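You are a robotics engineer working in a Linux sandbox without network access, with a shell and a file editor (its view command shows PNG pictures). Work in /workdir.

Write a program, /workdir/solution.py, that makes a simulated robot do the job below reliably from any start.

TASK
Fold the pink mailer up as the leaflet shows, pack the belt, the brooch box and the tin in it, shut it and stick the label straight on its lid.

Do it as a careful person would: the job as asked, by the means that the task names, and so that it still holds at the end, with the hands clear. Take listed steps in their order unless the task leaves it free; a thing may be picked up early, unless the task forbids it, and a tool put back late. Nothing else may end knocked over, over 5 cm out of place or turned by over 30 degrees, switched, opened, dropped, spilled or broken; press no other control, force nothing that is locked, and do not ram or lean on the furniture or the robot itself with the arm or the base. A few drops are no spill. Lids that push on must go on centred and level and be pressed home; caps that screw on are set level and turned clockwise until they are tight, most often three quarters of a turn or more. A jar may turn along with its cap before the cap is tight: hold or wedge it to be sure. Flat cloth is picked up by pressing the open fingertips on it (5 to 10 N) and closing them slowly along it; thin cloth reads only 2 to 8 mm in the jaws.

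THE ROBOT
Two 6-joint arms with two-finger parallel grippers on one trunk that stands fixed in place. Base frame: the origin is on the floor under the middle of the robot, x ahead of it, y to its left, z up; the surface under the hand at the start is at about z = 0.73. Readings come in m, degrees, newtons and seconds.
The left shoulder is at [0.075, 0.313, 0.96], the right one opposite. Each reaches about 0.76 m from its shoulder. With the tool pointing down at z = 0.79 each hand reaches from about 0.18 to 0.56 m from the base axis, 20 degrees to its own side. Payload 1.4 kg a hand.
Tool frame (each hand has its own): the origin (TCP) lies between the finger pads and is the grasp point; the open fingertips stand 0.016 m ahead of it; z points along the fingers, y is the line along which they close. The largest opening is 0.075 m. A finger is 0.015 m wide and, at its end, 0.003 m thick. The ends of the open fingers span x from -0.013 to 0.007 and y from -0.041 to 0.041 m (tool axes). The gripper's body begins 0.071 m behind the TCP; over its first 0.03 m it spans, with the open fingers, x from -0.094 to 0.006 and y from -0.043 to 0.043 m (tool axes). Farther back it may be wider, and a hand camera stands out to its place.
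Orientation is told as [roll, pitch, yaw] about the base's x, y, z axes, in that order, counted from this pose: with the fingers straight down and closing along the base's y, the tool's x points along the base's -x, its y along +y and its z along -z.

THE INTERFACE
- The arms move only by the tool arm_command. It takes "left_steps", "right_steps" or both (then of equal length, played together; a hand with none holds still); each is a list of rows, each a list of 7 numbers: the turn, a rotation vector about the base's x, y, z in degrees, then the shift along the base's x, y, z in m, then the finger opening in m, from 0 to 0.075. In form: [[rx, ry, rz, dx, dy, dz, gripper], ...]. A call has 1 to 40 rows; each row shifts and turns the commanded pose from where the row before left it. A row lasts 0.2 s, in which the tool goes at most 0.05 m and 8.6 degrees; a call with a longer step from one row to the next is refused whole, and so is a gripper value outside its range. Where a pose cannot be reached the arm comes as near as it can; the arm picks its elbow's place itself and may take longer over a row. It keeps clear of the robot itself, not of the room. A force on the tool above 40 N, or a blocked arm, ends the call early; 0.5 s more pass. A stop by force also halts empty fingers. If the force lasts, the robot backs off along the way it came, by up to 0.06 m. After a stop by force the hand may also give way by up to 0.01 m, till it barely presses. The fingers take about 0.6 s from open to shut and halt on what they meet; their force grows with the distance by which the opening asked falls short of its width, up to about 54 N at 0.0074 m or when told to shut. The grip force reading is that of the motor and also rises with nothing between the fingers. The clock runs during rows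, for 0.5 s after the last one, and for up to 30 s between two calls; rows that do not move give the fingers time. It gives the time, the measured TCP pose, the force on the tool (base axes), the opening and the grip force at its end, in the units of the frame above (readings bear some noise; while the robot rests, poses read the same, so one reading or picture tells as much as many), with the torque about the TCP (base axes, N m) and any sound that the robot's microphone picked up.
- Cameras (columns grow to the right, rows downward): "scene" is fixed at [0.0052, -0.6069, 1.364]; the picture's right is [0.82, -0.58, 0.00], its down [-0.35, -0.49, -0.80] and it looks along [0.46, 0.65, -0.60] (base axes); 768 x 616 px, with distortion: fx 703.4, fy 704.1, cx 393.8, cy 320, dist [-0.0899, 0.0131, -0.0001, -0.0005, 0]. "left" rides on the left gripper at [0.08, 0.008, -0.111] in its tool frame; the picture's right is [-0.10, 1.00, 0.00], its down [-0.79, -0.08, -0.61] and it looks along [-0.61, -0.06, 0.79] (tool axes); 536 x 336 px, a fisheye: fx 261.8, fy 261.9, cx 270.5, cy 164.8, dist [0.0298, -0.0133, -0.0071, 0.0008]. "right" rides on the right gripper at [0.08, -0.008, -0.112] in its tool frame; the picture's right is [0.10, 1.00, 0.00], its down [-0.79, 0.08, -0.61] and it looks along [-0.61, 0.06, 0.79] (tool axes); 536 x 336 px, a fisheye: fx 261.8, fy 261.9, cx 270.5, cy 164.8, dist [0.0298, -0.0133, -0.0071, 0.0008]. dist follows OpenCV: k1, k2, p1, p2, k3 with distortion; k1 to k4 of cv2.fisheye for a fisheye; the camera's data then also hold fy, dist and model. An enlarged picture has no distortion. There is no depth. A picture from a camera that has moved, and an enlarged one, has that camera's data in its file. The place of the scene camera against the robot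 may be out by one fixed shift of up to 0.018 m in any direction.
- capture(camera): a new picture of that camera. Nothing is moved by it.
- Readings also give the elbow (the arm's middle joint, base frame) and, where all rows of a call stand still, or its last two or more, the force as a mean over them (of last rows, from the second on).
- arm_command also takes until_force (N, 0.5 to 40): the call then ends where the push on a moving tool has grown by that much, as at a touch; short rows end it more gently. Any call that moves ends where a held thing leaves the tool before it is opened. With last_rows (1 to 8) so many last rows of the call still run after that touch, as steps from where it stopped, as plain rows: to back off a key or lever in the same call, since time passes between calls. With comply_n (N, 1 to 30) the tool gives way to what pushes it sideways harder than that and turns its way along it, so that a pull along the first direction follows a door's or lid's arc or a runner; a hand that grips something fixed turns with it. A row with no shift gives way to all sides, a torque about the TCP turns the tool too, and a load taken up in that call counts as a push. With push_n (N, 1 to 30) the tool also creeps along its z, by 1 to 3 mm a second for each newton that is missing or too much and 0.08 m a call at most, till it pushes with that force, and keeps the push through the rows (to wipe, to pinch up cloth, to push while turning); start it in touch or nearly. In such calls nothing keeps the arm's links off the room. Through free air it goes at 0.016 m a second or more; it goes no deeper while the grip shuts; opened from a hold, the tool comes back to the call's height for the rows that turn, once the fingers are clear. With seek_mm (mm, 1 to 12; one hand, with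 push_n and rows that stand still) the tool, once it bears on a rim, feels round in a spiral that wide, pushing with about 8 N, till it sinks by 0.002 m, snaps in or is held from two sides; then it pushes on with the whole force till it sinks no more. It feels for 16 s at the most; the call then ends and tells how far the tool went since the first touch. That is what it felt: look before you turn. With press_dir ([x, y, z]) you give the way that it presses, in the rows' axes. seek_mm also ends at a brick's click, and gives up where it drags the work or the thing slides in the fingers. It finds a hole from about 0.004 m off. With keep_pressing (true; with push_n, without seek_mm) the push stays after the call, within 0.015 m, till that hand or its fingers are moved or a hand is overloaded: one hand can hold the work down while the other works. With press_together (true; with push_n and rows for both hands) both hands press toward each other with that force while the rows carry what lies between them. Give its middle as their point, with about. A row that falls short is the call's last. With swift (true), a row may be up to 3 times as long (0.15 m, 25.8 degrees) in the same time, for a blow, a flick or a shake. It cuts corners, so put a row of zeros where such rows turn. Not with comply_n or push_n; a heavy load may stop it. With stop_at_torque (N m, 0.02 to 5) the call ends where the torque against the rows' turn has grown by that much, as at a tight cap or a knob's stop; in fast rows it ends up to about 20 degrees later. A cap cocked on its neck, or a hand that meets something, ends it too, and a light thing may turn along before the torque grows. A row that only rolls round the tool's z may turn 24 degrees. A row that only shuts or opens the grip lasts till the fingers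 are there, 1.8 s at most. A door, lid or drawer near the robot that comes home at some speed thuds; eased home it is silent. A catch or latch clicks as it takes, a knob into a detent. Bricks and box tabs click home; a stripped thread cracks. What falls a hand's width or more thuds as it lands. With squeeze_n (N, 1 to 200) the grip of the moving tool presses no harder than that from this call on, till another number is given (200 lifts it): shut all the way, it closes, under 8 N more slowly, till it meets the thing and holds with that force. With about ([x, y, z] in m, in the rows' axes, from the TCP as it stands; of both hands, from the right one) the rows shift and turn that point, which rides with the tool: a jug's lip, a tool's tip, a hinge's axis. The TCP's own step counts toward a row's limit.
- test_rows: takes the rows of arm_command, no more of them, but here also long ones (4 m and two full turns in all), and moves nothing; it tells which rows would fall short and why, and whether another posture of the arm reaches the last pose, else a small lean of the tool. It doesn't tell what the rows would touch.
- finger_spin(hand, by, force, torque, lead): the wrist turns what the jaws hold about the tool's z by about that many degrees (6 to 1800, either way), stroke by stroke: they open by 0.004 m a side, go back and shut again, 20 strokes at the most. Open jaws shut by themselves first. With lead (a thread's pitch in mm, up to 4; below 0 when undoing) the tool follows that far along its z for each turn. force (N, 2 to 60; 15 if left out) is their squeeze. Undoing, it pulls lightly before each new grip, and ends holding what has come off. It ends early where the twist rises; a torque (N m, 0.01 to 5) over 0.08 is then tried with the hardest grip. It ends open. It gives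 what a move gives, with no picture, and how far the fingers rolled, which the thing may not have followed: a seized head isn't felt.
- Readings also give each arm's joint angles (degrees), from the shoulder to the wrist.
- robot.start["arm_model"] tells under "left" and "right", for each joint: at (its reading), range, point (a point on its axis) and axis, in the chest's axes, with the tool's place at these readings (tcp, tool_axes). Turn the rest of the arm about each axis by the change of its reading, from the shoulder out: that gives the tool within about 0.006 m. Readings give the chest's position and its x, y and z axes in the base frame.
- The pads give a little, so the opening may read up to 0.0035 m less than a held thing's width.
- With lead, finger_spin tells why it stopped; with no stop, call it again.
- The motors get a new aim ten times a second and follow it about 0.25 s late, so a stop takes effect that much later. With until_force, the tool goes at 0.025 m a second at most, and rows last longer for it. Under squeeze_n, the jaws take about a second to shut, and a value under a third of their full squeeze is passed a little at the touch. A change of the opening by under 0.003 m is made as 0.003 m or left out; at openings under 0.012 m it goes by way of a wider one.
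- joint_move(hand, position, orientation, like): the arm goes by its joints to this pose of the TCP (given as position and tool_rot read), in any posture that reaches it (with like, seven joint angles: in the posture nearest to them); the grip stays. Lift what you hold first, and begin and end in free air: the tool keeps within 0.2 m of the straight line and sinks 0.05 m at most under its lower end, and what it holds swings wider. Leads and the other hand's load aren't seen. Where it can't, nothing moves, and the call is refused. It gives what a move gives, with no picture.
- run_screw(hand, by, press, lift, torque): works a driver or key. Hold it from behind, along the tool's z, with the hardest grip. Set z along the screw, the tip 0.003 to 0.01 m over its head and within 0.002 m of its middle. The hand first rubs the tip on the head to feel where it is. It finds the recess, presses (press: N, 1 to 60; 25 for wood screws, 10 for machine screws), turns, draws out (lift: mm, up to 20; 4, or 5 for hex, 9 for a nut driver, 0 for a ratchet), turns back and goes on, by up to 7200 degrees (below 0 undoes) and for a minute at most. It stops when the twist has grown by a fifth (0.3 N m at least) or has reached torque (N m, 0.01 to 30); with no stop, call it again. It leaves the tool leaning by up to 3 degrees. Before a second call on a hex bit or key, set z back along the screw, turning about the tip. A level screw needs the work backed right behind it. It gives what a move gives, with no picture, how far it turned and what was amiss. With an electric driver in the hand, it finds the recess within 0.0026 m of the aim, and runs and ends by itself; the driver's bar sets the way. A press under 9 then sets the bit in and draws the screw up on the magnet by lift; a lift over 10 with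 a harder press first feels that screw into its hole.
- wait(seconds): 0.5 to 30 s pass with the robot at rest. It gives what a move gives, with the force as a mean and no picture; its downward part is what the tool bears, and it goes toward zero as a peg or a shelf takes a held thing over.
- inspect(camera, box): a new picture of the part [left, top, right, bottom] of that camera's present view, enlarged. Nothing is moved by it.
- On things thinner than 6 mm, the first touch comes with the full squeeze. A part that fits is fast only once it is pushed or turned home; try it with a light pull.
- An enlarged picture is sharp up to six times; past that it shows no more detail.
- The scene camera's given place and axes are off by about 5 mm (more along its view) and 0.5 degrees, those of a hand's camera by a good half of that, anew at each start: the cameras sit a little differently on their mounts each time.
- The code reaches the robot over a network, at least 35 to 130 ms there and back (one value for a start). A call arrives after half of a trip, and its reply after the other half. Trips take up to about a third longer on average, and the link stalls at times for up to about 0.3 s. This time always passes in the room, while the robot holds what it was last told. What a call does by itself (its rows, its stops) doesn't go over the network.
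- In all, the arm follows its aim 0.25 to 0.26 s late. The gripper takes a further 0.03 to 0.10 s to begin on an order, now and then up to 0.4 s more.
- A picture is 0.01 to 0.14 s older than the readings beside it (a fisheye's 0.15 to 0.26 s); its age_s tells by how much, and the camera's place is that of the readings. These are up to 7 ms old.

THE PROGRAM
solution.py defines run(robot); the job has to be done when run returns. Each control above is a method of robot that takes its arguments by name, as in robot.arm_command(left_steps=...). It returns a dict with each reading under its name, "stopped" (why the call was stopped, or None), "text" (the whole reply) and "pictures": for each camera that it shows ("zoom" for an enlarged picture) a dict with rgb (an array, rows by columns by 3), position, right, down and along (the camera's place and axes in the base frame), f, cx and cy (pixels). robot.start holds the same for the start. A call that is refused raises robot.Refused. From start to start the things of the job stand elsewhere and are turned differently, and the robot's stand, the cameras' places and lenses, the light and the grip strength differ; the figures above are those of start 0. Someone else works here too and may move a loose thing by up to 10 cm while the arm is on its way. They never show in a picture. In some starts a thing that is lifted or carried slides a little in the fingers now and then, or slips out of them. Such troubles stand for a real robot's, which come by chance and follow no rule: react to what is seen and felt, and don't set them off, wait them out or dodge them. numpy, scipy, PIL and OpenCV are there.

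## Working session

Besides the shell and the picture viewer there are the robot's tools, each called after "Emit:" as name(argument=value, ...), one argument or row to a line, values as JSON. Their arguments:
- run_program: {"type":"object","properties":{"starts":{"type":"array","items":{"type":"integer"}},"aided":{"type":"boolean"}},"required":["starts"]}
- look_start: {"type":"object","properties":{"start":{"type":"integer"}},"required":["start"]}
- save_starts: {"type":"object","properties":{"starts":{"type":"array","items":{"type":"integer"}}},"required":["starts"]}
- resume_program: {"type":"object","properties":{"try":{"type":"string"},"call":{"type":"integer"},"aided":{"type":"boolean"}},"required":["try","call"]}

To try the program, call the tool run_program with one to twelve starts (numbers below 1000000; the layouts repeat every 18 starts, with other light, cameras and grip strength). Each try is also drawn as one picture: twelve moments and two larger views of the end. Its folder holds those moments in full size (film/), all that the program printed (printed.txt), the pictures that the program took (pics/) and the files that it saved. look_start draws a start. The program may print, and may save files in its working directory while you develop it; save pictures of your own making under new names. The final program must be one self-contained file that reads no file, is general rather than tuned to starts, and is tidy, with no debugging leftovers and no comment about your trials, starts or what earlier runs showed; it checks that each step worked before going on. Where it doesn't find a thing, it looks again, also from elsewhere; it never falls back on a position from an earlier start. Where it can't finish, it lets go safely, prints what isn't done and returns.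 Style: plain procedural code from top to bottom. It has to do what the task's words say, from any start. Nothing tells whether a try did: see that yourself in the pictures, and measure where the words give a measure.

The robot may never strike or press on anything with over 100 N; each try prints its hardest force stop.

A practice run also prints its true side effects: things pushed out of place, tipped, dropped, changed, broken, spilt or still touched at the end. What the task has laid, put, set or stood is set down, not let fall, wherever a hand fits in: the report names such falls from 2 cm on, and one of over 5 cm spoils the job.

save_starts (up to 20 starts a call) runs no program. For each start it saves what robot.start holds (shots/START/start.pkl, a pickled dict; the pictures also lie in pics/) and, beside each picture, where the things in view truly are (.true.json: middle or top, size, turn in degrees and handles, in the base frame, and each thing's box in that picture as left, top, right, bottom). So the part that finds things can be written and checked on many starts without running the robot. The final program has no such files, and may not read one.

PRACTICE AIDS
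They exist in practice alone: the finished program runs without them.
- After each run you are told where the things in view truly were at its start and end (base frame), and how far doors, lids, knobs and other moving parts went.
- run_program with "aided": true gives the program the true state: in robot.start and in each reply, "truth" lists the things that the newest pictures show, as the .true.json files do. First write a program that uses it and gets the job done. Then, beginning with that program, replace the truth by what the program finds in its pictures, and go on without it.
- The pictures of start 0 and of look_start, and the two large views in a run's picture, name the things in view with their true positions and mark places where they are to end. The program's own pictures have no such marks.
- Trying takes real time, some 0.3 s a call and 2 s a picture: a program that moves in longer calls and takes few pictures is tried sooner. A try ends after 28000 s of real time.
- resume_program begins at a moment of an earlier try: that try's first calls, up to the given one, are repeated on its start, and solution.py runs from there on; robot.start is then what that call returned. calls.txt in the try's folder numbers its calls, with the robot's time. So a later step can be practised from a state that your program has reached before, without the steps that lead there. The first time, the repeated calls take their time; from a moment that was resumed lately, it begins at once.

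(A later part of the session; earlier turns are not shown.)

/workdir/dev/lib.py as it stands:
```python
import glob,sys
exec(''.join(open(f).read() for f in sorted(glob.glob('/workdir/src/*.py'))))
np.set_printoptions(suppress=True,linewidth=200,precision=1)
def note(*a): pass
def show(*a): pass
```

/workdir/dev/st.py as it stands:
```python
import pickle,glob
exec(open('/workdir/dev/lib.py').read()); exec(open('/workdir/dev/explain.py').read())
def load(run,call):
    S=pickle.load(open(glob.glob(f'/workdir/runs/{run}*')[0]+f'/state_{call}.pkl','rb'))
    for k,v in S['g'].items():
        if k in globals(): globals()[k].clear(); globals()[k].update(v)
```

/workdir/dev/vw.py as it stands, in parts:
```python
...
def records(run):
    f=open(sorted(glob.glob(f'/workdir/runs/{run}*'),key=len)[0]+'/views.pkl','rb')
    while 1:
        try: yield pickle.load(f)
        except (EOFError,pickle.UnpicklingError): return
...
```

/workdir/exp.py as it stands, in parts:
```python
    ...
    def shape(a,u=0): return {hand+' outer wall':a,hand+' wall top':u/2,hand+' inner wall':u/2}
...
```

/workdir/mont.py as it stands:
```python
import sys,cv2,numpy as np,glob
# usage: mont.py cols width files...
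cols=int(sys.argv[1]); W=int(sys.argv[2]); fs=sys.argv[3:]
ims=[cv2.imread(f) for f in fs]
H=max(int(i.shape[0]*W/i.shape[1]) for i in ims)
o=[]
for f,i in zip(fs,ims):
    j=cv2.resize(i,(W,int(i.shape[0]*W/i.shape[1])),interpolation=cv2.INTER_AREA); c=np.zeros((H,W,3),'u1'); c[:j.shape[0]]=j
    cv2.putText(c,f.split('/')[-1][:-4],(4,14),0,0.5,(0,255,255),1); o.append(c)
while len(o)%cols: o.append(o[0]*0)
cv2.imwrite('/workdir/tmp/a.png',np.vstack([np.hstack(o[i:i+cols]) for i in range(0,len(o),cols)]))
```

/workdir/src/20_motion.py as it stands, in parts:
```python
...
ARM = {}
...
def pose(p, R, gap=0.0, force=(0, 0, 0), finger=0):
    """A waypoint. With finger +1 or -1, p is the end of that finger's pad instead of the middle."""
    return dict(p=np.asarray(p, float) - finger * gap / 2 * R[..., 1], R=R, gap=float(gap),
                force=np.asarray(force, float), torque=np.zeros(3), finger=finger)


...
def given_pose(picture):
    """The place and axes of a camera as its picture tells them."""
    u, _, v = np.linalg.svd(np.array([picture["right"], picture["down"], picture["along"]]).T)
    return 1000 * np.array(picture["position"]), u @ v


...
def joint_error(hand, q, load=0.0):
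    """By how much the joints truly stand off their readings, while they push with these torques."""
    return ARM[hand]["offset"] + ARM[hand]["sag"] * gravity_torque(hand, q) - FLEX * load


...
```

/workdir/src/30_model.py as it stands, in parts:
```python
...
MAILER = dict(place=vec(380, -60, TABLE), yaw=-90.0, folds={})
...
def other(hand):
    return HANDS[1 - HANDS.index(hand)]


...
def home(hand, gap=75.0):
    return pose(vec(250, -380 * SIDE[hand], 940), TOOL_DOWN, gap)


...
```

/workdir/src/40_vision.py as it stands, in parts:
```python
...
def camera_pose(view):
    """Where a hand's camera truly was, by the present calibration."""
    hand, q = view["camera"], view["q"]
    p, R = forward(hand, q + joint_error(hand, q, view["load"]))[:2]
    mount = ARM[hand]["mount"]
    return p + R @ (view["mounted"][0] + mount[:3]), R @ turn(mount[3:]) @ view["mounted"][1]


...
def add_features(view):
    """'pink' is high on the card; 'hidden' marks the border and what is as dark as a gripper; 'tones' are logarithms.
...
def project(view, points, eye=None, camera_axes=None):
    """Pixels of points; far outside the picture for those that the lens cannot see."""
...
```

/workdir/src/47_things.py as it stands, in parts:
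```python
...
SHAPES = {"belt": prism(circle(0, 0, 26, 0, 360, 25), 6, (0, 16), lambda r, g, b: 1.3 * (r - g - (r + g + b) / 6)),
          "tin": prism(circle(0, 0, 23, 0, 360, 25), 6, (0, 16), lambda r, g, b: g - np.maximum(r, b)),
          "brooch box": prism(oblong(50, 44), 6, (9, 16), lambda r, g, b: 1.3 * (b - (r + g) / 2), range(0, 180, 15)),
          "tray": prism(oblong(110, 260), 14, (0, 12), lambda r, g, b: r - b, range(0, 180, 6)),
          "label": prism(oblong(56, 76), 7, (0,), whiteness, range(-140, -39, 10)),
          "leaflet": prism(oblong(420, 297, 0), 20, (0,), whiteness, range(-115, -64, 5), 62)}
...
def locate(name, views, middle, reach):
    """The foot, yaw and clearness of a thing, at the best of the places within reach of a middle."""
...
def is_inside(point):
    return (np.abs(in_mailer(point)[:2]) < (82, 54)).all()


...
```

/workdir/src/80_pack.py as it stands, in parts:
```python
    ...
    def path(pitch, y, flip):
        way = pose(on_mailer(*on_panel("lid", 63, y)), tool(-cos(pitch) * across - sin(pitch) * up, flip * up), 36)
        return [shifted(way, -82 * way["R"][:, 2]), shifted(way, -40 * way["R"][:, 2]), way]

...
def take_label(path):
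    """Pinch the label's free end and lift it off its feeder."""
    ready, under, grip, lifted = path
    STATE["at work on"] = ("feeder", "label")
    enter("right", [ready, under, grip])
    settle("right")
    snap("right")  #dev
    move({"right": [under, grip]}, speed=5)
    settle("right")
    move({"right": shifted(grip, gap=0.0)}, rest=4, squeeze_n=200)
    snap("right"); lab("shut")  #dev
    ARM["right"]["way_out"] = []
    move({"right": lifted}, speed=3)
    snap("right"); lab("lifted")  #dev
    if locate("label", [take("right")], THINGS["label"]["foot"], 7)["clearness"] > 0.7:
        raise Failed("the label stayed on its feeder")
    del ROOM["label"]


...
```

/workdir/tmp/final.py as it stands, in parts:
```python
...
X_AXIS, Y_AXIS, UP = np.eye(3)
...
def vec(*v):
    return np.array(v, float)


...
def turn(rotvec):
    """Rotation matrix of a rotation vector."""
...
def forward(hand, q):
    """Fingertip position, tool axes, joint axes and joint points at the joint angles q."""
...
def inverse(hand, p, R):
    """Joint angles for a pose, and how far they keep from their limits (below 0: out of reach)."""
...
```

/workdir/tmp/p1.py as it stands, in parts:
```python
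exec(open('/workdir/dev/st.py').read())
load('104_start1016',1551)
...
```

```bash
cd /workdir; P=runs/109_start1027/pics; python3 mont.py 3 536 $P/1004_left.png $P/1015_left.png $P/1045_left.png $P/1056_left.png $P/1086_left.png $P/1093_left.png $P/1122_left.png $P/1130_left.png $P/1159_left.png $P/1164_left.png $P/1194_left.png $P/1205_left.png; cp tmp/a.png tmp/b1027.png; ls runs/109_start1025/pics | grep png | sed 's/.png//' | sort -n | tr '\n' ' ' | cut -c700-2400; cat runs/109_start1025/printed.txt; ls runs/*/state_* | wc -l; ls runs/*/state_* | sed 's/.state_.*//' | uniq | tr '\n' ' '
```

```text
ht 853_right 878_right 884_right 887_right 939_left 942_left 945_left 950_right 953_right 956_right 961_left 973_left 984_left 987_left 990_left 995_right 998_right 1001_right 1007_left 1018_left 1025_left 1028_left 1031_left 1036_right 1039_right 1042_right 1047_left 1058_left 1066_left 1069_left 1072_left 1077_right 1080_right 1083_right 1088_left 1099_left 1106_left 1109_left 1113_left 1118_right 1121_right 1124_right 1129_left 1140_left 1147_left 1150_left 1153_left 1158_right 1161_right 1165_right 1170_left 1181_left 1229_left 1232_left 1235_left 1240_right 1243_right 1246_right 1251_left 1254_left 1265_left 1319_left 1322_left 1325_left 1330_right 1333_right 1336_right 1343_left 1346_left 1356_left 1401_left 1404_left 1407_left 1412_right 1415_right 1418_right 1425_left 1429_left 1432_left 1437_left 1448_left 1485_left 1488_left 1491_left 1496_right 1499_right 1502_right 1510_left 1537_left 1540_left 1543_left 1614_left 1617_left 1620_left 1676_left 1679_left 1682_left 1687_right 1691_right 1694_right 1725_right 1728_right 1731_right 1783_left 1787_left 1790_left 1795_right 1798_right 1801_right 1869_left 1872_left 1875_left 1880_right 1883_right 1886_right 1891_right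 1916_right 1992_left 1997_left 2000_left 2003_left 2008_right 2011_right 2014_right 
Trouble: something is in the left hand's way
Trouble: the belt is not where it was
Trouble: the belt is not where it was
Trouble: the belt is not where it was
Trouble: the belt is not where it was
The mailer is folded, packed, shut and labelled.
1867
runs/031_start13 runs/032_start13 runs/033_start13 runs/034_start13 runs/035_start13 runs/036_start13 runs/037_start13 runs/038_start13 runs/039_start13 runs/040_start13 runs/041_start13 runs/042_start13 runs/043_start13 runs/044_start13 runs/045_start13 runs/046_start13 runs/047_start13 runs/048_start13 runs/049_start13 runs/050_start13 runs/051_start13 runs/052_start13 runs/053_start13 runs/054_start13 runs/055_start13 runs/056_start13 runs/057_start13 runs/058_start13 runs/059_start13 runs/060_start13 runs/061_start13 runs/062_start13 runs/063_start13 runs/064_start13 runs/065_start13 runs/066_start13 runs/067_start13 runs/068_start1 runs/068_start16 runs/068_start9 runs/069_start13 runs/070_start0 runs/070_start1 runs/070_start12 runs/070_start14 runs/070_start16 runs/070_start3 runs/070_start4 runs/070_start5 runs/070_start7 runs/070_start8 runs/071_start3 runs/072_start3 runs/073_start0 runs/073_start10 runs/073_start11 runs/073_start13 runs/073_start15 runs/073_start17 runs/073_start2 runs/073_start4 runs/073_start6 runs/073_start9 runs/074_start18 runs/074_start19 runs/074_start20 runs/074_start21 runs/074_start22 runs/074_start23 runs/074_start24 runs/074_start25 runs/074_start26 runs/074_start27 runs/075_start22 runs/076_start22 runs/077_start28 runs/077_start29 runs/077_start30 runs/077_start31 runs/077_start32 runs/077_start33 runs/077_start34 runs/077_start35 runs/077_start36 runs/077_start37 runs/077_start38 runs/077_start39 runs/078_start30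 runs/079_start35 runs/080_start30 runs/081_start30 runs/082_start30 runs/083_start40 runs/083_start41 runs/083_start42 runs/083_start43 runs/083_start44 runs/083_start45 runs/083_start46 runs/083_start47 runs/083_start48 runs/083_start50 runs/083_start56 runs/083_start57 runs/084_start40 runs/085_start40 runs/086_start40 runs/087_start46 runs/088_start46 runs/089_start49 runs/089_start51 runs/089_start52 runs/089_start53 runs/089_start54 runs/089_start55 runs/089_start58 runs/089_start59 runs/089_start60 runs/089_start61 runs/089_start62 runs/089_start63 runs/090_start49 runs/091_start52 runs/092_start64 runs/092_start65 runs/092_start66 runs/092_start67 runs/092_start68 runs/092_start69 runs/092_start70 runs/092_start71 runs/092_start72 runs/092_start73 runs/092_start74 runs/092_start75 runs/094_start71 runs/095_start64 runs/095_start66 runs/095_start69 runs/095_start71 runs/095_start72 runs/095_start75 runs/095_start76 runs/095_start77 runs/095_start78 runs/095_start79 runs/095_start80 runs/095_start81 runs/096_start64 runs/102_start82 runs/102_start83 runs/102_start84 runs/102_start85 runs/102_start86 runs/102_start87 runs/102_start88 runs/102_start89 runs/102_start90 runs/102_start91 runs/102_start92 runs/102_start93 runs/104_start1010 runs/104_start1016 runs/105_start1016 runs/106_start1016 runs/107_start1016 runs/108_start1016 
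```

View /workdir/tmp/b1027.png

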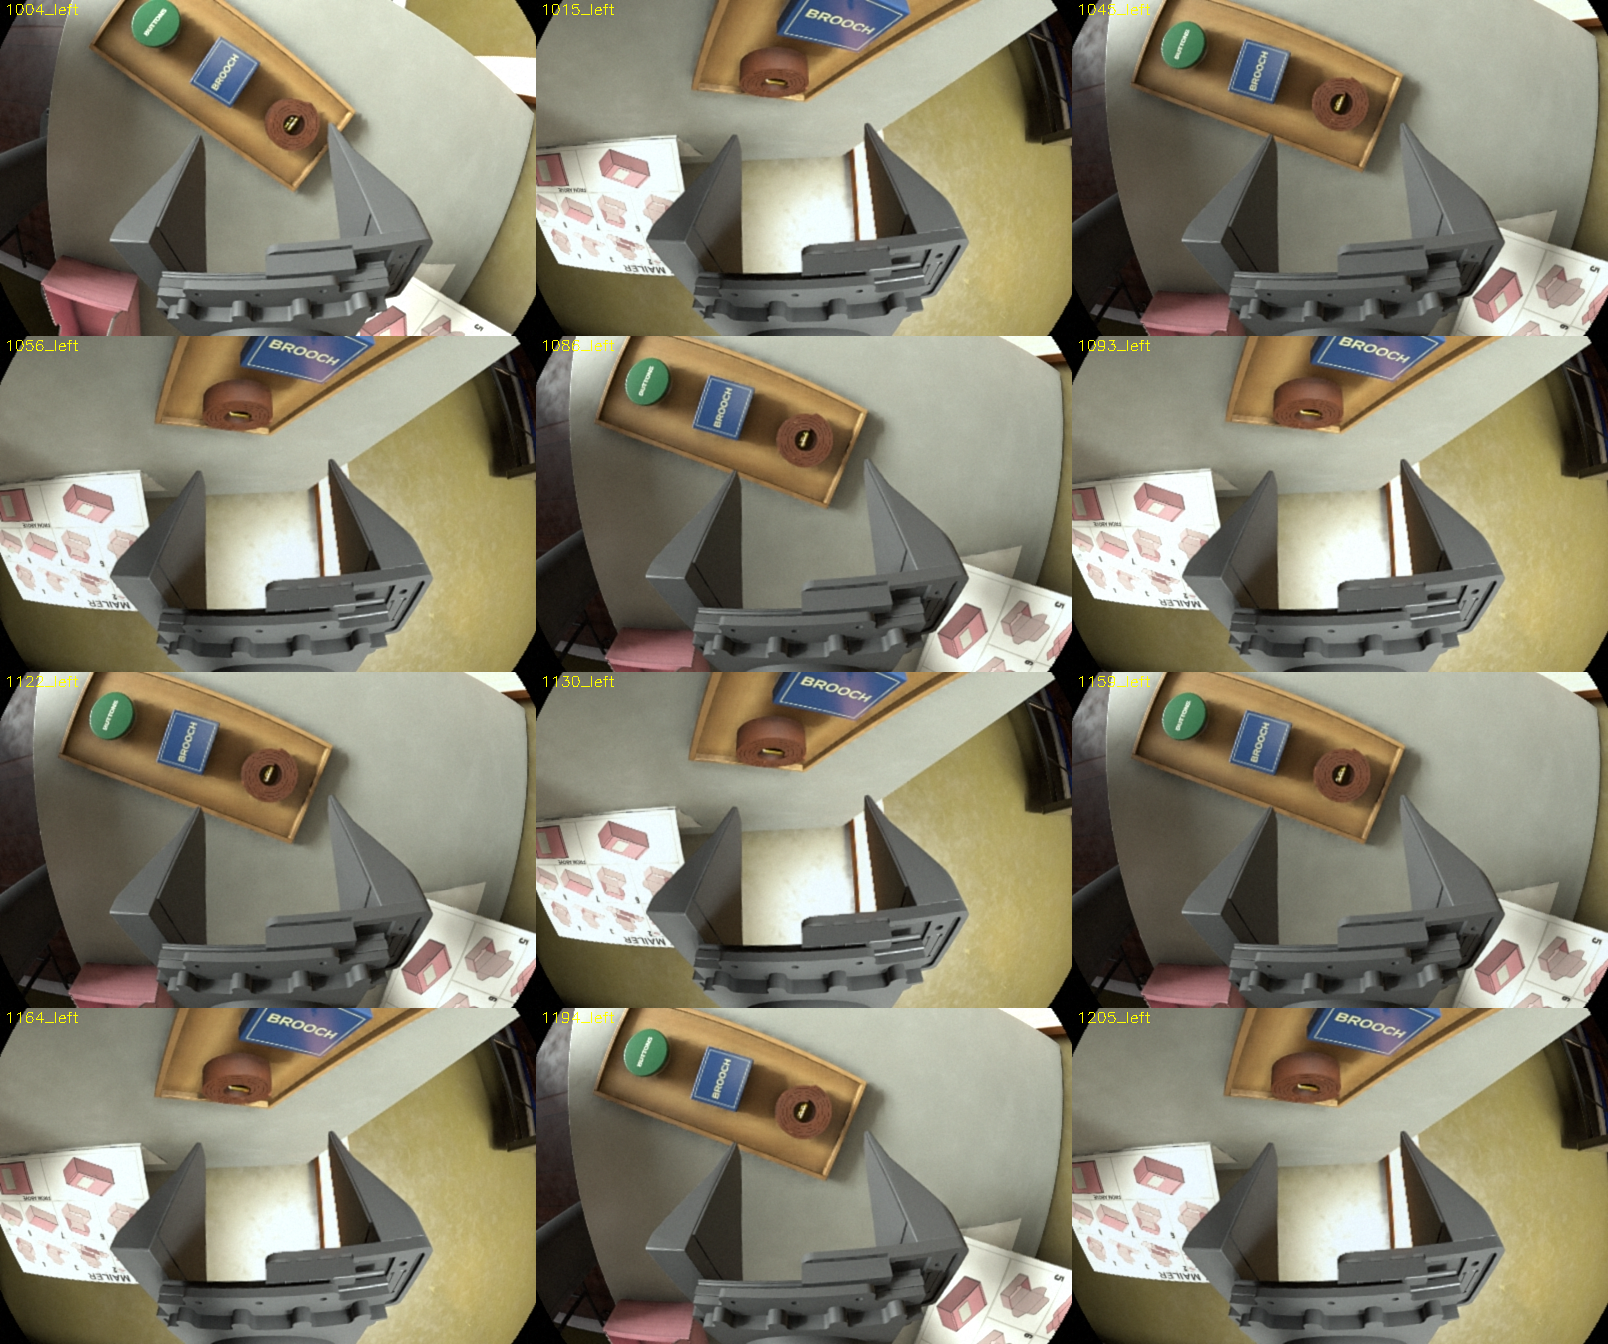

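```bash
cd /workdir; ls runs/102_start91/state_* | sed 's/.*state_//; s/.pkl//' | sort -n | tr '\n' ' '; echo; ls runs/102_start89/state_* | sed 's/.*state_//; s/.pkl//' | sort -n | tr '\n' ' '; echo; grep -h "^.*spot belt" runs/102_start*/printed.txt | head -70 | cut -c1-200
cat > tmp/f2.py <<'EOF'
exec(open('/workdir/dev/st.py').read())
import json,sys,re
calls=sorted(int(re.findall(r'state_(\d+)',f)[0]) for f in glob.glob('/workdir/runs/102_start91/state_*'))
load('102_start91',calls[5])
def report(*a): pass
def note(*a): pass
def mk(run,name):
    hand=name.split('_')[1]; d=f'/workdir/runs/{run}/pics/'+name
    view=dict(json.load(open(d+'.json')),camera=hand,rgb=cv2.imread(d+'.png')[...,::-1].copy())
    eye,ax=given_pose(view); place,cax=ARM[hand]['camera']
    R=ax@cax.T; p=eye-R@place; q=inverse(hand,p,R)[0]
    view.update(q=q,load=0.0,gap=75,mounted=(place,cax)); view['eye'],view['axes']=camera_pose(view)
    view['arms']={hand:pose(*forward(hand,q+joint_error(hand,q))[:2],75),other(hand):home(other(hand))}
    add_features(view); return view
print(MAILER['place'])
for run,mid,names in (('109_start1027',(566,288),(1004,1015,1045,1056,1086,1093,1194,1205)),('109_start1025',(737,320),(961,973,1007,1018,1047,1058,1088,1099,1129,1140,1170,1181))):
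  for n in names:
    v=mk(run,f'{n}_left')
    f=locate('belt',[v],vec(*mid,MAILER['place'][2]+6),90)
    d=f['foot']+16*UP-v['eye']
    print(run,n,f['foot'].round(0),round(f['clearness'],2),'dip',round(np.degrees(np.arcsin(-d[2]/np.linalg.norm(d))),0),'dist',round(np.linalg.norm(d)))
EOF
python3 tmp/f2.py
```

```text
0 165 217 263 351 464 615 762 872 978 1051 1145 1224 1233 1409 1522 1636 1764 
0 
[369.1 -17.4 730.1]
109_start1027 1004 [529. 311. 736.] 0.32 dip 79.0 dist 238
109_start1027 1015 [560. 296. 736.] 0.35 dip 24.0 dist 186
109_start1027 1045 [530. 311. 736.] 0.27 dip 84.0 dist 235
109_start1027 1056 [558. 297. 736.] 0.33 dip 25.0 dist 183
109_start1027 1086 [531. 311. 736.] 0.27 dip 84.0 dist 235
109_start1027 1093 [560. 294. 736.] 0.34 dip 25.0 dist 185
109_start1027 1194 [530. 312. 736.] 0.28 dip 84.0 dist 234
109_start1027 1205 [560. 295. 736.] 0.37 dip 25.0 dist 186
109_start1025 961 [749. 331. 736.] 0.25 dip 66.0 dist 271
109_start1025 973 [736. 318. 736.] 0.42 dip 26.0 dist 156
109_start1025 1007 [693. 333. 736.] 0.24 dip 69.0 dist 259
109_start1025 1018 [734. 325. 736.] 0.34 dip 23.0 dist 197
109_start1025 1047 [700. 334. 736.] 0.26 dip 67.0 dist 265
109_start1025 1058 [736. 328. 736.] 0.33 dip 22.0 dist 198
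109_start1025 1088 [696. 332. 736.] 0.24 dip 68.0 dist 263
109_start1025 1099 [735. 327. 736.] 0.36 dip 23.0 dist 194
109_start1025 1129 [700. 332. 736.] 0.26 dip 67.0 dist 266
109_start1025 1140 [725. 315. 736.] 0.37 dip 30.0 dist 144
109_start1025 1170 [697. 337. 736.] 0.23 dip 66.0 dist 268
109_start1025 1181 [733. 323. 736.] 0.3 dip 24.0 dist 157
```

```bash
cd /workdir; cat >> tmp/f2.py <<'EOF'
EOF
python3 - <<'EOF'
s=open('/workdir/tmp/f2.py').read().split("print(MAILER['place'])")[0]
open('/workdir/tmp/f2lib.py','w').write(s)
EOF
cat > tmp/f3.py <<'EOF'
exec(open('/workdir/tmp/f2lib.py').read())
rows=[]
for run,mid,n in (('109_start1027',(566,288),1045),('109_start1027',(566,288),1056),('109_start1025',(737,320),1007),('109_start1025',(737,320),1018)):
    v=mk(run,f'{n}_left')
    f=locate('belt',[v],vec(*mid,MAILER['place'][2]+6),90)
    im=np.ascontiguousarray(v['rgb'][...,::-1])
    for z in (0,16):
        px=project(v,SHAPES['belt']['points']+f['foot']+z*UP)
        cv2.polylines(im,[px.astype(np.int32)],True,(0,255,255),1)
    r,g,b=v['tones'].transpose(2,0,1)[:3]
    def show(c):
        c=c-np.median(c); return cv2.cvtColor(np.clip(80+c*130,0,255).astype(np.uint8),cv2.COLOR_GRAY2BGR)
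    rows.append(np.hstack([im,show(SHAPES['belt']['colour'](r,g,b)),show(1.3*(r-g)*2 ), show(2*(r-g)-1.0*(g-b))])[:220])
cv2.imwrite('tmp/b2.png',np.vstack(rows))
EOF
python3 tmp/f3.py; ls dev
```

```text
brief.py
cal.py
cal2.py
devlib.py
dry.py
dryall.sh
e_expo.py
e_retry.py
e_roll.py
e_trace.py
ed.py
explain.py
fr.py
grip.py
guardfit.py
guardfit2.py
lag.py
lay.py
layouts.py
ld.py
lib.py
lint.py
lock.py
looks.py
moved.py
rect.py
rep.py
rows.py
s_back.py
s_blade.py
s_fit.py
s_lag.py
s_moved.py
s_pry.py
side.py
st.py
stiff.py
t_ba.py
t_fit.py
t_search.py
tab.py
tab2.py
tips.py
trace.py
trk.py
vlib.py
vw.py
zz.py
```

View /workdir/tmp/b2.png

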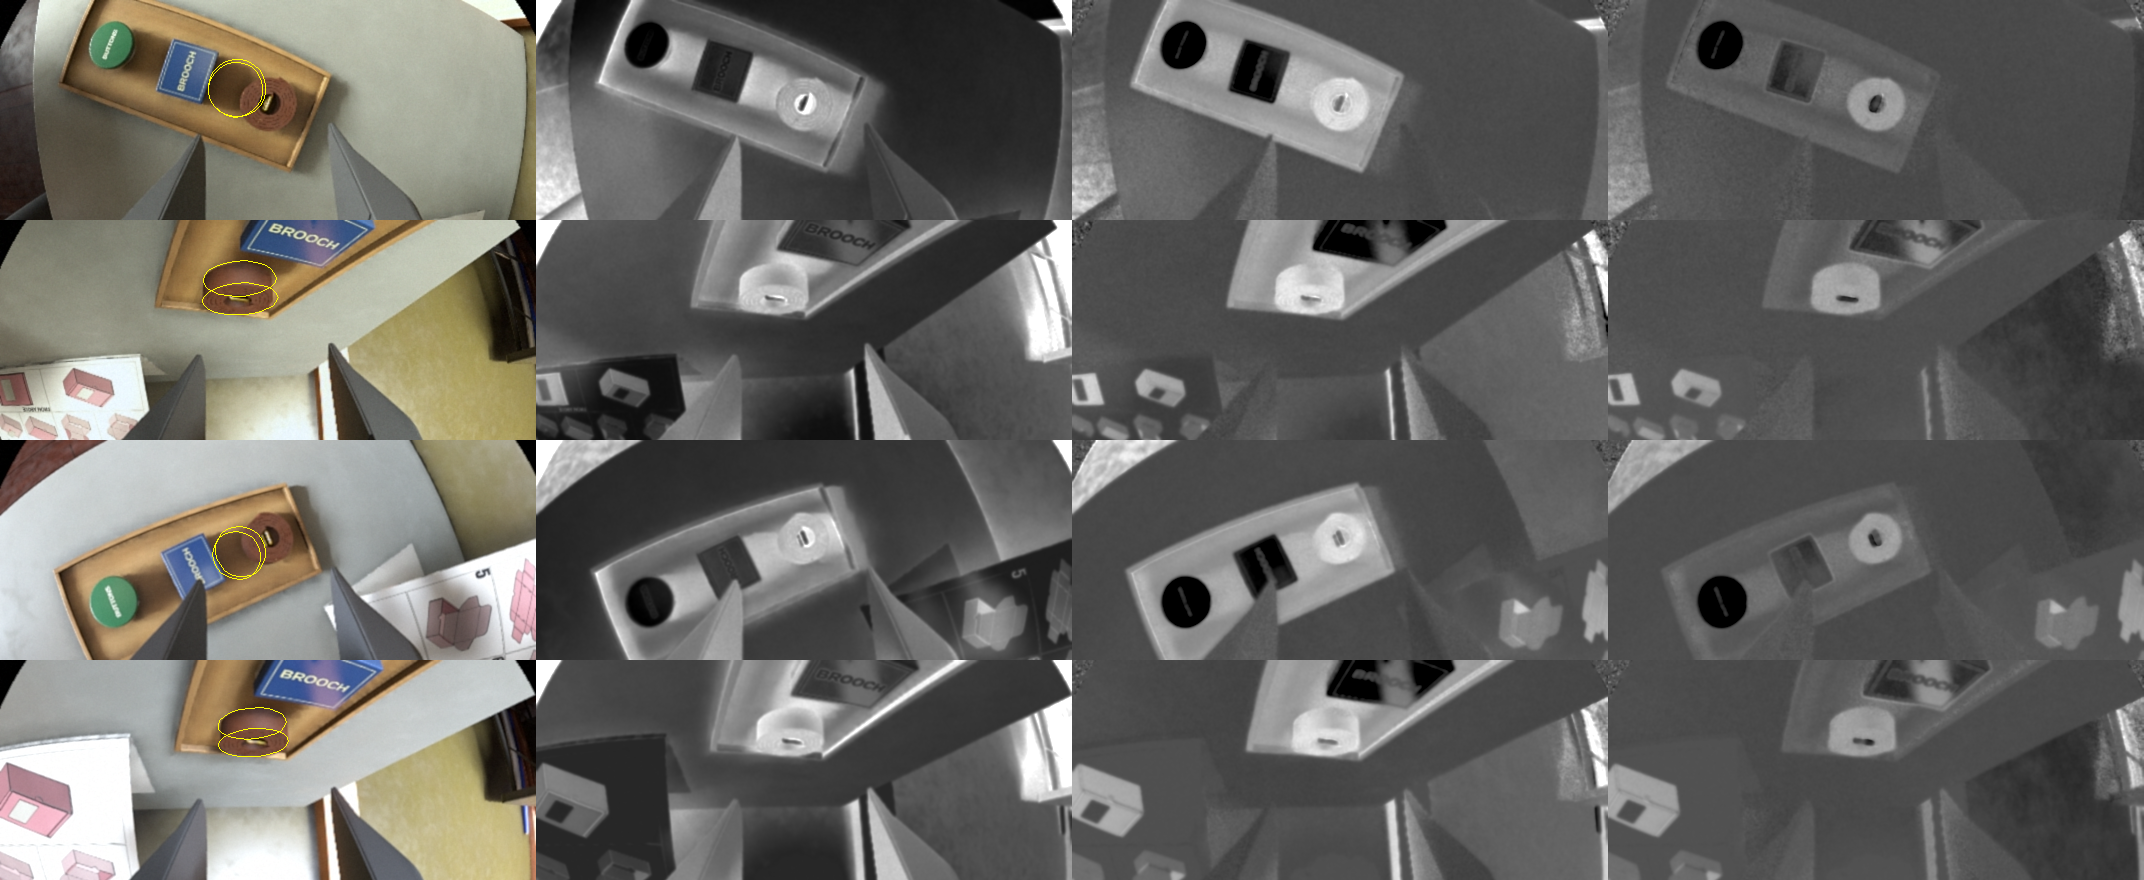

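```bash
cd /workdir; ls runs/102_start91 | tr '\n' ' ' | cut -c1-1500; echo; grep -n "def keep" -A14 dev/devlib.py; grep -n "def off_truth" -A14 dev/devlib.py; cat dev/vw.py | head -40; nproc; ls runs/102_start91/pics | head -20; for r in runs/*; do n=$(ls $r/*thing* 2>/dev/null | wc -l); [ $n -gt 0 ] && echo -n "$r:$n "; done
```

```text
calls.txt film film.png log.txt pics printed.txt replies.pkl solution.py state_0.pkl state_1051.pkl state_1145.pkl state_1224.pkl state_1233.pkl state_1409.pkl state_1522.pkl state_1636.pkl state_165.pkl state_1764.pkl state_217.pkl state_263.pkl state_351.pkl state_464.pkl state_615.pkl state_762.pkl state_872.pkl state_978.pkl views.pkl 

20:def keep(kind,views,**more):
21-    pickle.dump(dict(kind=kind,n=WRAP.n,views=[{k:v for k,v in w.items() if k not in('pink','hidden','behind arms')} for w in views],truth=dict(TRUTH),T0=dict(T0),
22-        MAILER=pickle.loads(pickle.dumps(MAILER)),ARM={h:dict(ARM[h]) for h in HANDS},ROOM=dict(ROOM),THINGS=dict(THINGS),**more),DATA); DATA.flush()
23-def snap(*cams):
24-    keep('snap',[take(c) for c in cams])
25-def zoom(P,half):
26-    c=dict(STATE['robot'].start['pictures']['scene']); c['eye'],c['axes']=given_pose(c)
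27-    u,v=project(c,P); a=half*c['f']/np.linalg.norm(P-c['eye'])
28-    return STATE['robot'].inspect(camera='scene',box=[int(max(0,u-a*1.25)),int(max(0,v-a)),int(min(767,u+a*1.25)),int(min(615,v+a))])
29-def closeup(half=260): return zoom(on_mailer(0,20,50),half)
30-def centre(name):
31-    if name not in TRUTH: return np.zeros(3)
32-    c=1000*vec(*TRUTH[name]['centre'])
33-    if not T0: m=TRUTH['pink mailer']; o=1000*vec(*m['centre']); T0.update(o=o,d=(MAILER['place']-o)*(1,1,0)+(MAILER['place'][2]-730)*UP,y=MAILER['yaw']-m['yaw']); note('frame',T0['d'],T0['y'])
34-    return turn(T0['y']*UP)@(c-T0['o'])+T0['o']+T0['d']
35:def off_truth(name,t):
36-    n={'tray':'order tray'}.get(name,name)
37-    return 'no truth' if n not in TRUTH or 'foot' not in t else f"off {(t['foot']-centre(n))[:2]} {wrap(t['yaw']-TRUTH[n]['yaw']-T0['y'],90):.0f}"
38-def things(): note(*[f"{n}{in_mailer(centre(n)).round()} {TRUTH[n]['yaw']:.0f} t{TRUTH[n]['tilt']}" for n in GOODS if n in TRUTH])
39-def lab(tag=''):
40-    t=TRUTH.get('label')
41-    if not t: return note(tag,f'gap {read_gap("right"):.1f}')
42-    note(tag,'label',in_mailer(centre('label')),'from tip',(centre('label')-true_pose('right')[0]).round(),t['yaw']-MAILER['yaw'],t['tilt'],f'gap {read_gap("right"):.1f}')
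43-def true_mailer():
44-    m=TRUTH['pink mailer']; c=centre('pink mailer')
45-    return dict(place=vec(c[0],c[1],MAILER['place'][2]),yaw=m['yaw']+T0['y'],folds={k:t['now'] for k,t in TRUTH.items() if 'now' in t})
46-def report(views,names,m,c):
47-    z=closeup()['pictures']['zoom']; keep('look',views,names=names,zoom=z,locked=STATE['locked']); ab=lambda k:''.join(w[0] for w in k.split())
48-    T=true_mailer() if 'pink mailer' in TRUTH else None
49-    d=lambda a,b:'%.1f,%.1f,%.1f'%(*((a['place']-b['place'])@turn(b['yaw']*UP))[:2],a['yaw']-b['yaw'])
import pickle,glob,sys,cv2,numpy as np
def records(run):
    f=open(sorted(glob.glob(f'/workdir/runs/{run}*'),key=len)[0]+'/views.pkl','rb')
    while 1:
        try: yield pickle.load(f)
        except (EOFError,pickle.UnpicklingError): return
def sheet(ims,cols,w,out='/workdir/tmp/a.png'):
    ims=[cv2.resize(i,(w,int(w*i.shape[0]/i.shape[1])),interpolation=cv2.INTER_AREA if w<i.shape[1] else cv2.INTER_CUBIC) for i in ims]; h=max(i.shape[0] for i in ims)
    S=np.zeros((h*((len(ims)+cols-1)//cols),w*cols,3),np.uint8)
    for k,i in enumerate(ims): S[k//cols*h:k//cols*h+i.shape[0],k%cols*w:k%cols*w+w]=i
    cv2.imwrite(out,S[...,::-1])
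if __name__=='__main__':
    ims=[]
    for run in sys.argv[1].split(','):
        R=[r for r in records(run) if r['kind']==sys.argv[2] or str(r['n']) in sys.argv[2].split(',')]
        for r in R: ims+=[v['rgb'] for v in r['views']]
    sheet(ims,int(sys.argv[3]),int(sys.argv[4]))
2
000_left.json
000_left.png
000_right.json
000_right.png
000_scene.json
000_scene.png
010_right.json
010_right.png
014_right.json
014_right.png
017_right.json
017_right.png
021_right.json
021_right.png
024_right.json
024_right.png
028_right.json
028_right.png
031_right.json
031_right.png
```

```bash
cd /workdir; ls -la runs/*/views.pkl | awk '{printf "%s:%d ", $9, $5/1e6}' | sed 's/runs.//g; s/.views.pkl//g' | tr ' ' '\n' | tail -120 | tr '\n' ' '; echo; free -g | head -2
cat > tmp/g1.py <<'EOF'
exec(open('/workdir/dev/st.py').read())
import sys,time,os
sys.path.insert(0,'/workdir/dev')
from vw import records
out=[]
runs=sorted(os.path.basename(os.path.dirname(f)) for p in ('102','095','092','089','083','077') for f in glob.glob(f'/workdir/runs/{p}_*/views.pkl'))
runs=runs[::-1][int(sys.argv[1])::2]
t0=time.time()
for run in runs:
    k=0
    for r in records(run):
        if r['kind']!='thing' or not r['views'] or 'belt' not in r['truth'] or not r['T0']: continue
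        v=r['views'][0]
        if v['camera']!='left': continue
        T0=r['T0']; c=turn(T0['y']*UP)@(1000*vec(*r['truth']['belt']['centre'])-T0['o'])+T0['o']+T0['d']
        MAILER.update(r['MAILER'])
        if is_inside(c): break
        u,w=project(v,c)
        if not(20<u<v['rgb'].shape[1]-20 and 10<w<v['rgb'].shape[0]-10): continue
        out.append(dict(run=run,n=r['n'],c=c,z=MAILER['place'][2],view={a:b for a,b in v.items() if a not in('tones','glare','off card')},MAILER=r['MAILER'],ARM=r['ARM']))
        k+=1
        if k>=6: break
    if time.time()-t0>70: print('cut at',run); break
pickle.dump(out,open(f'/workdir/tmp/belts{sys.argv[1]}.pkl','wb')); print(len(out),len({o['run'] for o in out}))
EOF
(python3 tmp/g1.py 0 & python3 tmp/g1.py 1; wait)
```

```text
068_start1:18 068_start16:15 068_start9:37 069_start13:0 070_start14:31 070_start3:34 071_start3:0 072_start3:0 073_start11:34 073_start9:33 075_start22:0 076_start22:0 078_start30:16 079_start35:16 080_start30:16 081_start30:16 082_start30:16 084_start40:30 087_start46:16 092_start71:0 094_start71:0 096_start64:53 102_start82:865 102_start83:847 102_start84:824 102_start85:807 102_start86:795 102_start87:812 102_start88:817 102_start89:0 102_start90:896 102_start91:807 102_start92:1100 102_start93:807 104_start1010:1007 104_start1016:790 105_start1016:69 106_start1016:69 107_start1016:34 108_start1016:99 
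               total        used        free      shared  buff/cache   available
Mem:               3           0           3           0           0           3
10 5
15 6
```

```bash
cd /workdir; ls shots | tr '\n' ' '; echo; ls shots/0 shots/0/pics; python3 - <<'EOF'
import json,glob
for s in range(18):
    for f in sorted(glob.glob(f'/workdir/shots/{s}/**/*.true.json',recursive=True)):
        d=json.load(open(f)); d=d if isinstance(d,list) else d.get('things',d)
        b=[t for t in d if isinstance(t,dict) and t.get('name')=='belt']
        if b: print(s,f.split('/')[-1],b[0].get('centre')); break
    else: print(s,'none', str(d)[:200])
EOF
cat > tmp/g2.py <<'EOF'
exec(open('/workdir/dev/st.py').read())
D=sum((pickle.load(open(f'/workdir/tmp/belts{i}.pkl','rb')) for i in (0,1)),[])
C={'old':SHAPES['belt']['colour'],'hue':lambda r,g,b:2*r-3*g+b,'hue1.5':lambda r,g,b:1.5*(2*r-3*g+b),'h3':lambda r,g,b:3*r-4*g+b,'min':lambda r,g,b:2*np.minimum(2*r-3*g+b,r-g),'mix':lambda r,g,b:2.5*r-3.5*g+b-(r+g+b)/12}
for o in D:
    MAILER.update(o['MAILER']); ARM.update(o['ARM']); v=o['view']; add_features(v)
    d=o['c']-v['eye']; line=f"{o['run'][4:]} {o['n']:5d} dip {np.degrees(np.arcsin(-d[2]/np.linalg.norm(d))):3.0f} "
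    for k,c in C.items():
        SHAPES['belt']['colour']=c
        f=locate('belt',[v],vec(*o['c'][:2],o['z']+6),150)
        line+=f" | {k} {np.linalg.norm((f['foot']-o['c'])[:2]):5.1f} {f['clearness']:.2f}"
    print(line,flush=True)
EOF
python3 tmp/g2.py
```

```text
0 1 10 11 12 13 14 15 16 17 2 3 4 5 6 7 71 76 77 78 79 8 80 81 82 83 84 85 86 87 88 89 9 90 91 92 93 94 
shots/0:
pics
start.pkl

shots/0/pics:
000_left.json
000_left.png
000_left.true.json
000_right.json
000_right.png
000_right.true.json
000_scene.json
000_scene.png
000_scene.true.json
0 000_left.true.json [0.543, 0.235, 0.744]
1 000_left.true.json [0.566, 0.288, 0.744]
2 000_left.true.json [0.188, 0.49, 0.744]
3 000_left.true.json [0.349, 0.296, 0.744]
4 000_left.true.json [0.441, 0.3, 0.744]
5 000_left.true.json [0.373, 0.278, 0.744]
6 000_left.true.json [0.44, 0.28, 0.744]
7 000_left.true.json [0.618, 0.167, 0.744]
8 000_left.true.json [0.577, 0.314, 0.744]
9 000_left.true.json [0.456, 0.426, 0.744]
10 000_left.true.json [0.605, 0.311, 0.744]
11 000_left.true.json [0.475, 0.192, 0.744]
12 000_left.true.json [0.277, 0.217, 0.744]
13 000_left.true.json [0.309, 0.276, 0.744]
14 000_left.true.json [0.397, 0.133, 0.744]
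15 000_left.true.json [0.529, 0.12, 0.744]
16 000_left.true.json [0.361, 0.319, 0.744]
17 000_left.true.json [0.737, 0.32, 0.744]
start93   982 dip  78  | old   9.3 0.51 | hue   8.9 0.41 | hue1.5   8.9 0.57 | h3   8.9 0.53 | min   9.1 0.43 | mix   9.1 0.57
start93   993 dip  30  | old   9.4 0.46 | hue   9.5 0.41 | hue1.5   9.5 0.56 | h3   9.3 0.52 | min   9.6 0.56 | mix   9.4 0.54
start91   981 dip  79  | old   5.1 0.47 | hue   5.6 0.41 | hue1.5   5.6 0.57 | h3   5.4 0.53 | min   4.9 0.39 | mix   5.4 0.55
start91   986 dip  32  | old   7.2 0.53 | hue   7.5 0.47 | hue1.5   7.6 0.64 | h3   7.4 0.61 | min   7.0 0.51 | mix   7.3 0.62
start87  1019 dip  78  | old   1.8 0.41 | hue   1.5 0.34 | hue1.5   1.4 0.48 | h3   1.5 0.45 | min   1.9 0.37 | mix   1.7 0.47
start87  1030 dip  32  | old   1.9 0.45 | hue   1.8 0.33 | hue1.5   1.7 0.45 | h3   2.0 0.45 | min   1.8 0.47 | mix   2.0 0.48
start85   971 dip  77  | old   6.9 0.49 | hue   6.3 0.39 | hue1.5   6.5 0.54 | h3   6.5 0.51 | min   6.7 0.40 | mix   6.9 0.54
start85   976 dip  29  | old   7.9 0.55 | hue   7.3 0.38 | hue1.5   7.3 0.49 | h3   7.4 0.49 | min   7.5 0.45 | mix   7.6 0.53
start83  1035 dip  78  | old   1.9 0.45 | hue   1.7 0.35 | hue1.5   1.8 0.50 | h3   1.9 0.47 | min   1.8 0.37 | mix   1.9 0.50
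start83  1046 dip  30  | old   4.0 0.58 | hue   4.6 0.45 | hue1.5   4.4 0.60 | h3   4.4 0.59 | min   4.0 0.53 | mix   4.3 0.62
start92  1139 dip  77  | old   6.4 0.45 | hue   6.4 0.43 | hue1.5   6.4 0.60 | h3   6.4 0.56 | min   6.5 0.49 | mix   6.4 0.57
start92  1146 dip  64  | old   4.9 0.61 | hue   4.9 0.49 | hue1.5   4.6 0.66 | h3   4.7 0.63 | min   4.9 0.56 | mix   4.8 0.66
start92  1211 dip  76  | old   5.5 0.56 | hue   5.0 0.39 | hue1.5   5.2 0.55 | h3   5.2 0.57 | min   5.1 0.46 | mix   5.5 0.57
start92  1222 dip  30  | old   9.8 0.39 | hue   9.4 0.27 | hue1.5   9.5 0.34 | h3   9.5 0.36 | min   9.5 0.32 | mix   9.8 0.37
start90  1060 dip  78  | old   2.3 0.47 | hue   2.0 0.40 | hue1.5   2.3 0.56 | h3   2.3 0.53 | min   2.2 0.41 | mix   2.1 0.55
start90  1071 dip  31  | old   5.0 0.40 | hue   5.3 0.37 | hue1.5   5.3 0.49 | h3   5.3 0.46 | min   5.6 0.50 | mix   5.2 0.48
start88   923 dip  77  | old  10.4 0.56 | hue  10.4 0.39 | hue1.5  10.2 0.54 | h3  10.4 0.52 | min  10.5 0.42 | mix  10.3 0.57
start88   934 dip  28  | old  13.9 0.52 | hue  12.9 0.35 | hue1.5  13.2 0.46 | h3  13.3 0.46 | min  14.0 0.48 | mix  13.7 0.50
start86  1004 dip  79  | old 135.7 0.27 | hue   2.7 0.41 | hue1.5   2.8 0.56 | h3   2.9 0.51 | min   2.9 0.45 | mix   3.1 0.49
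start86  1015 dip  30  | old   3.1 0.53 | hue   2.9 0.39 | hue1.5   3.2 0.51 | h3   3.2 0.49 | min   3.3 0.46 | mix   3.0 0.54
start84  1047 dip  79  | old   4.8 0.48 | hue   4.4 0.39 | hue1.5   5.0 0.54 | h3   4.8 0.51 | min   5.1 0.36 | mix   5.0 0.54
start84  1050 dip  30  | old   2.3 0.55 | hue   1.4 0.51 | hue1.5   1.4 0.66 | h3   1.6 0.61 | min   1.5 0.50 | mix   1.8 0.64
start82   152 dip  47  | old   6.7 0.24 | hue   9.8 0.23 | hue1.5  10.2 0.33 | h3   9.8 0.30 | min   9.3 0.30 | mix   9.7 0.29
start82  1115 dip  77  | old   2.8 0.31 | hue   5.8 0.39 | hue1.5   5.8 0.55 | h3   5.8 0.51 | min   4.4 0.41 | mix   5.8 0.47
start82  1126 dip  29  | old   9.9 0.31 | hue   9.0 0.34 | hue1.5   8.9 0.47 | h3   8.9 0.44 | min   9.1 0.44 | mix   8.7 0.44
```

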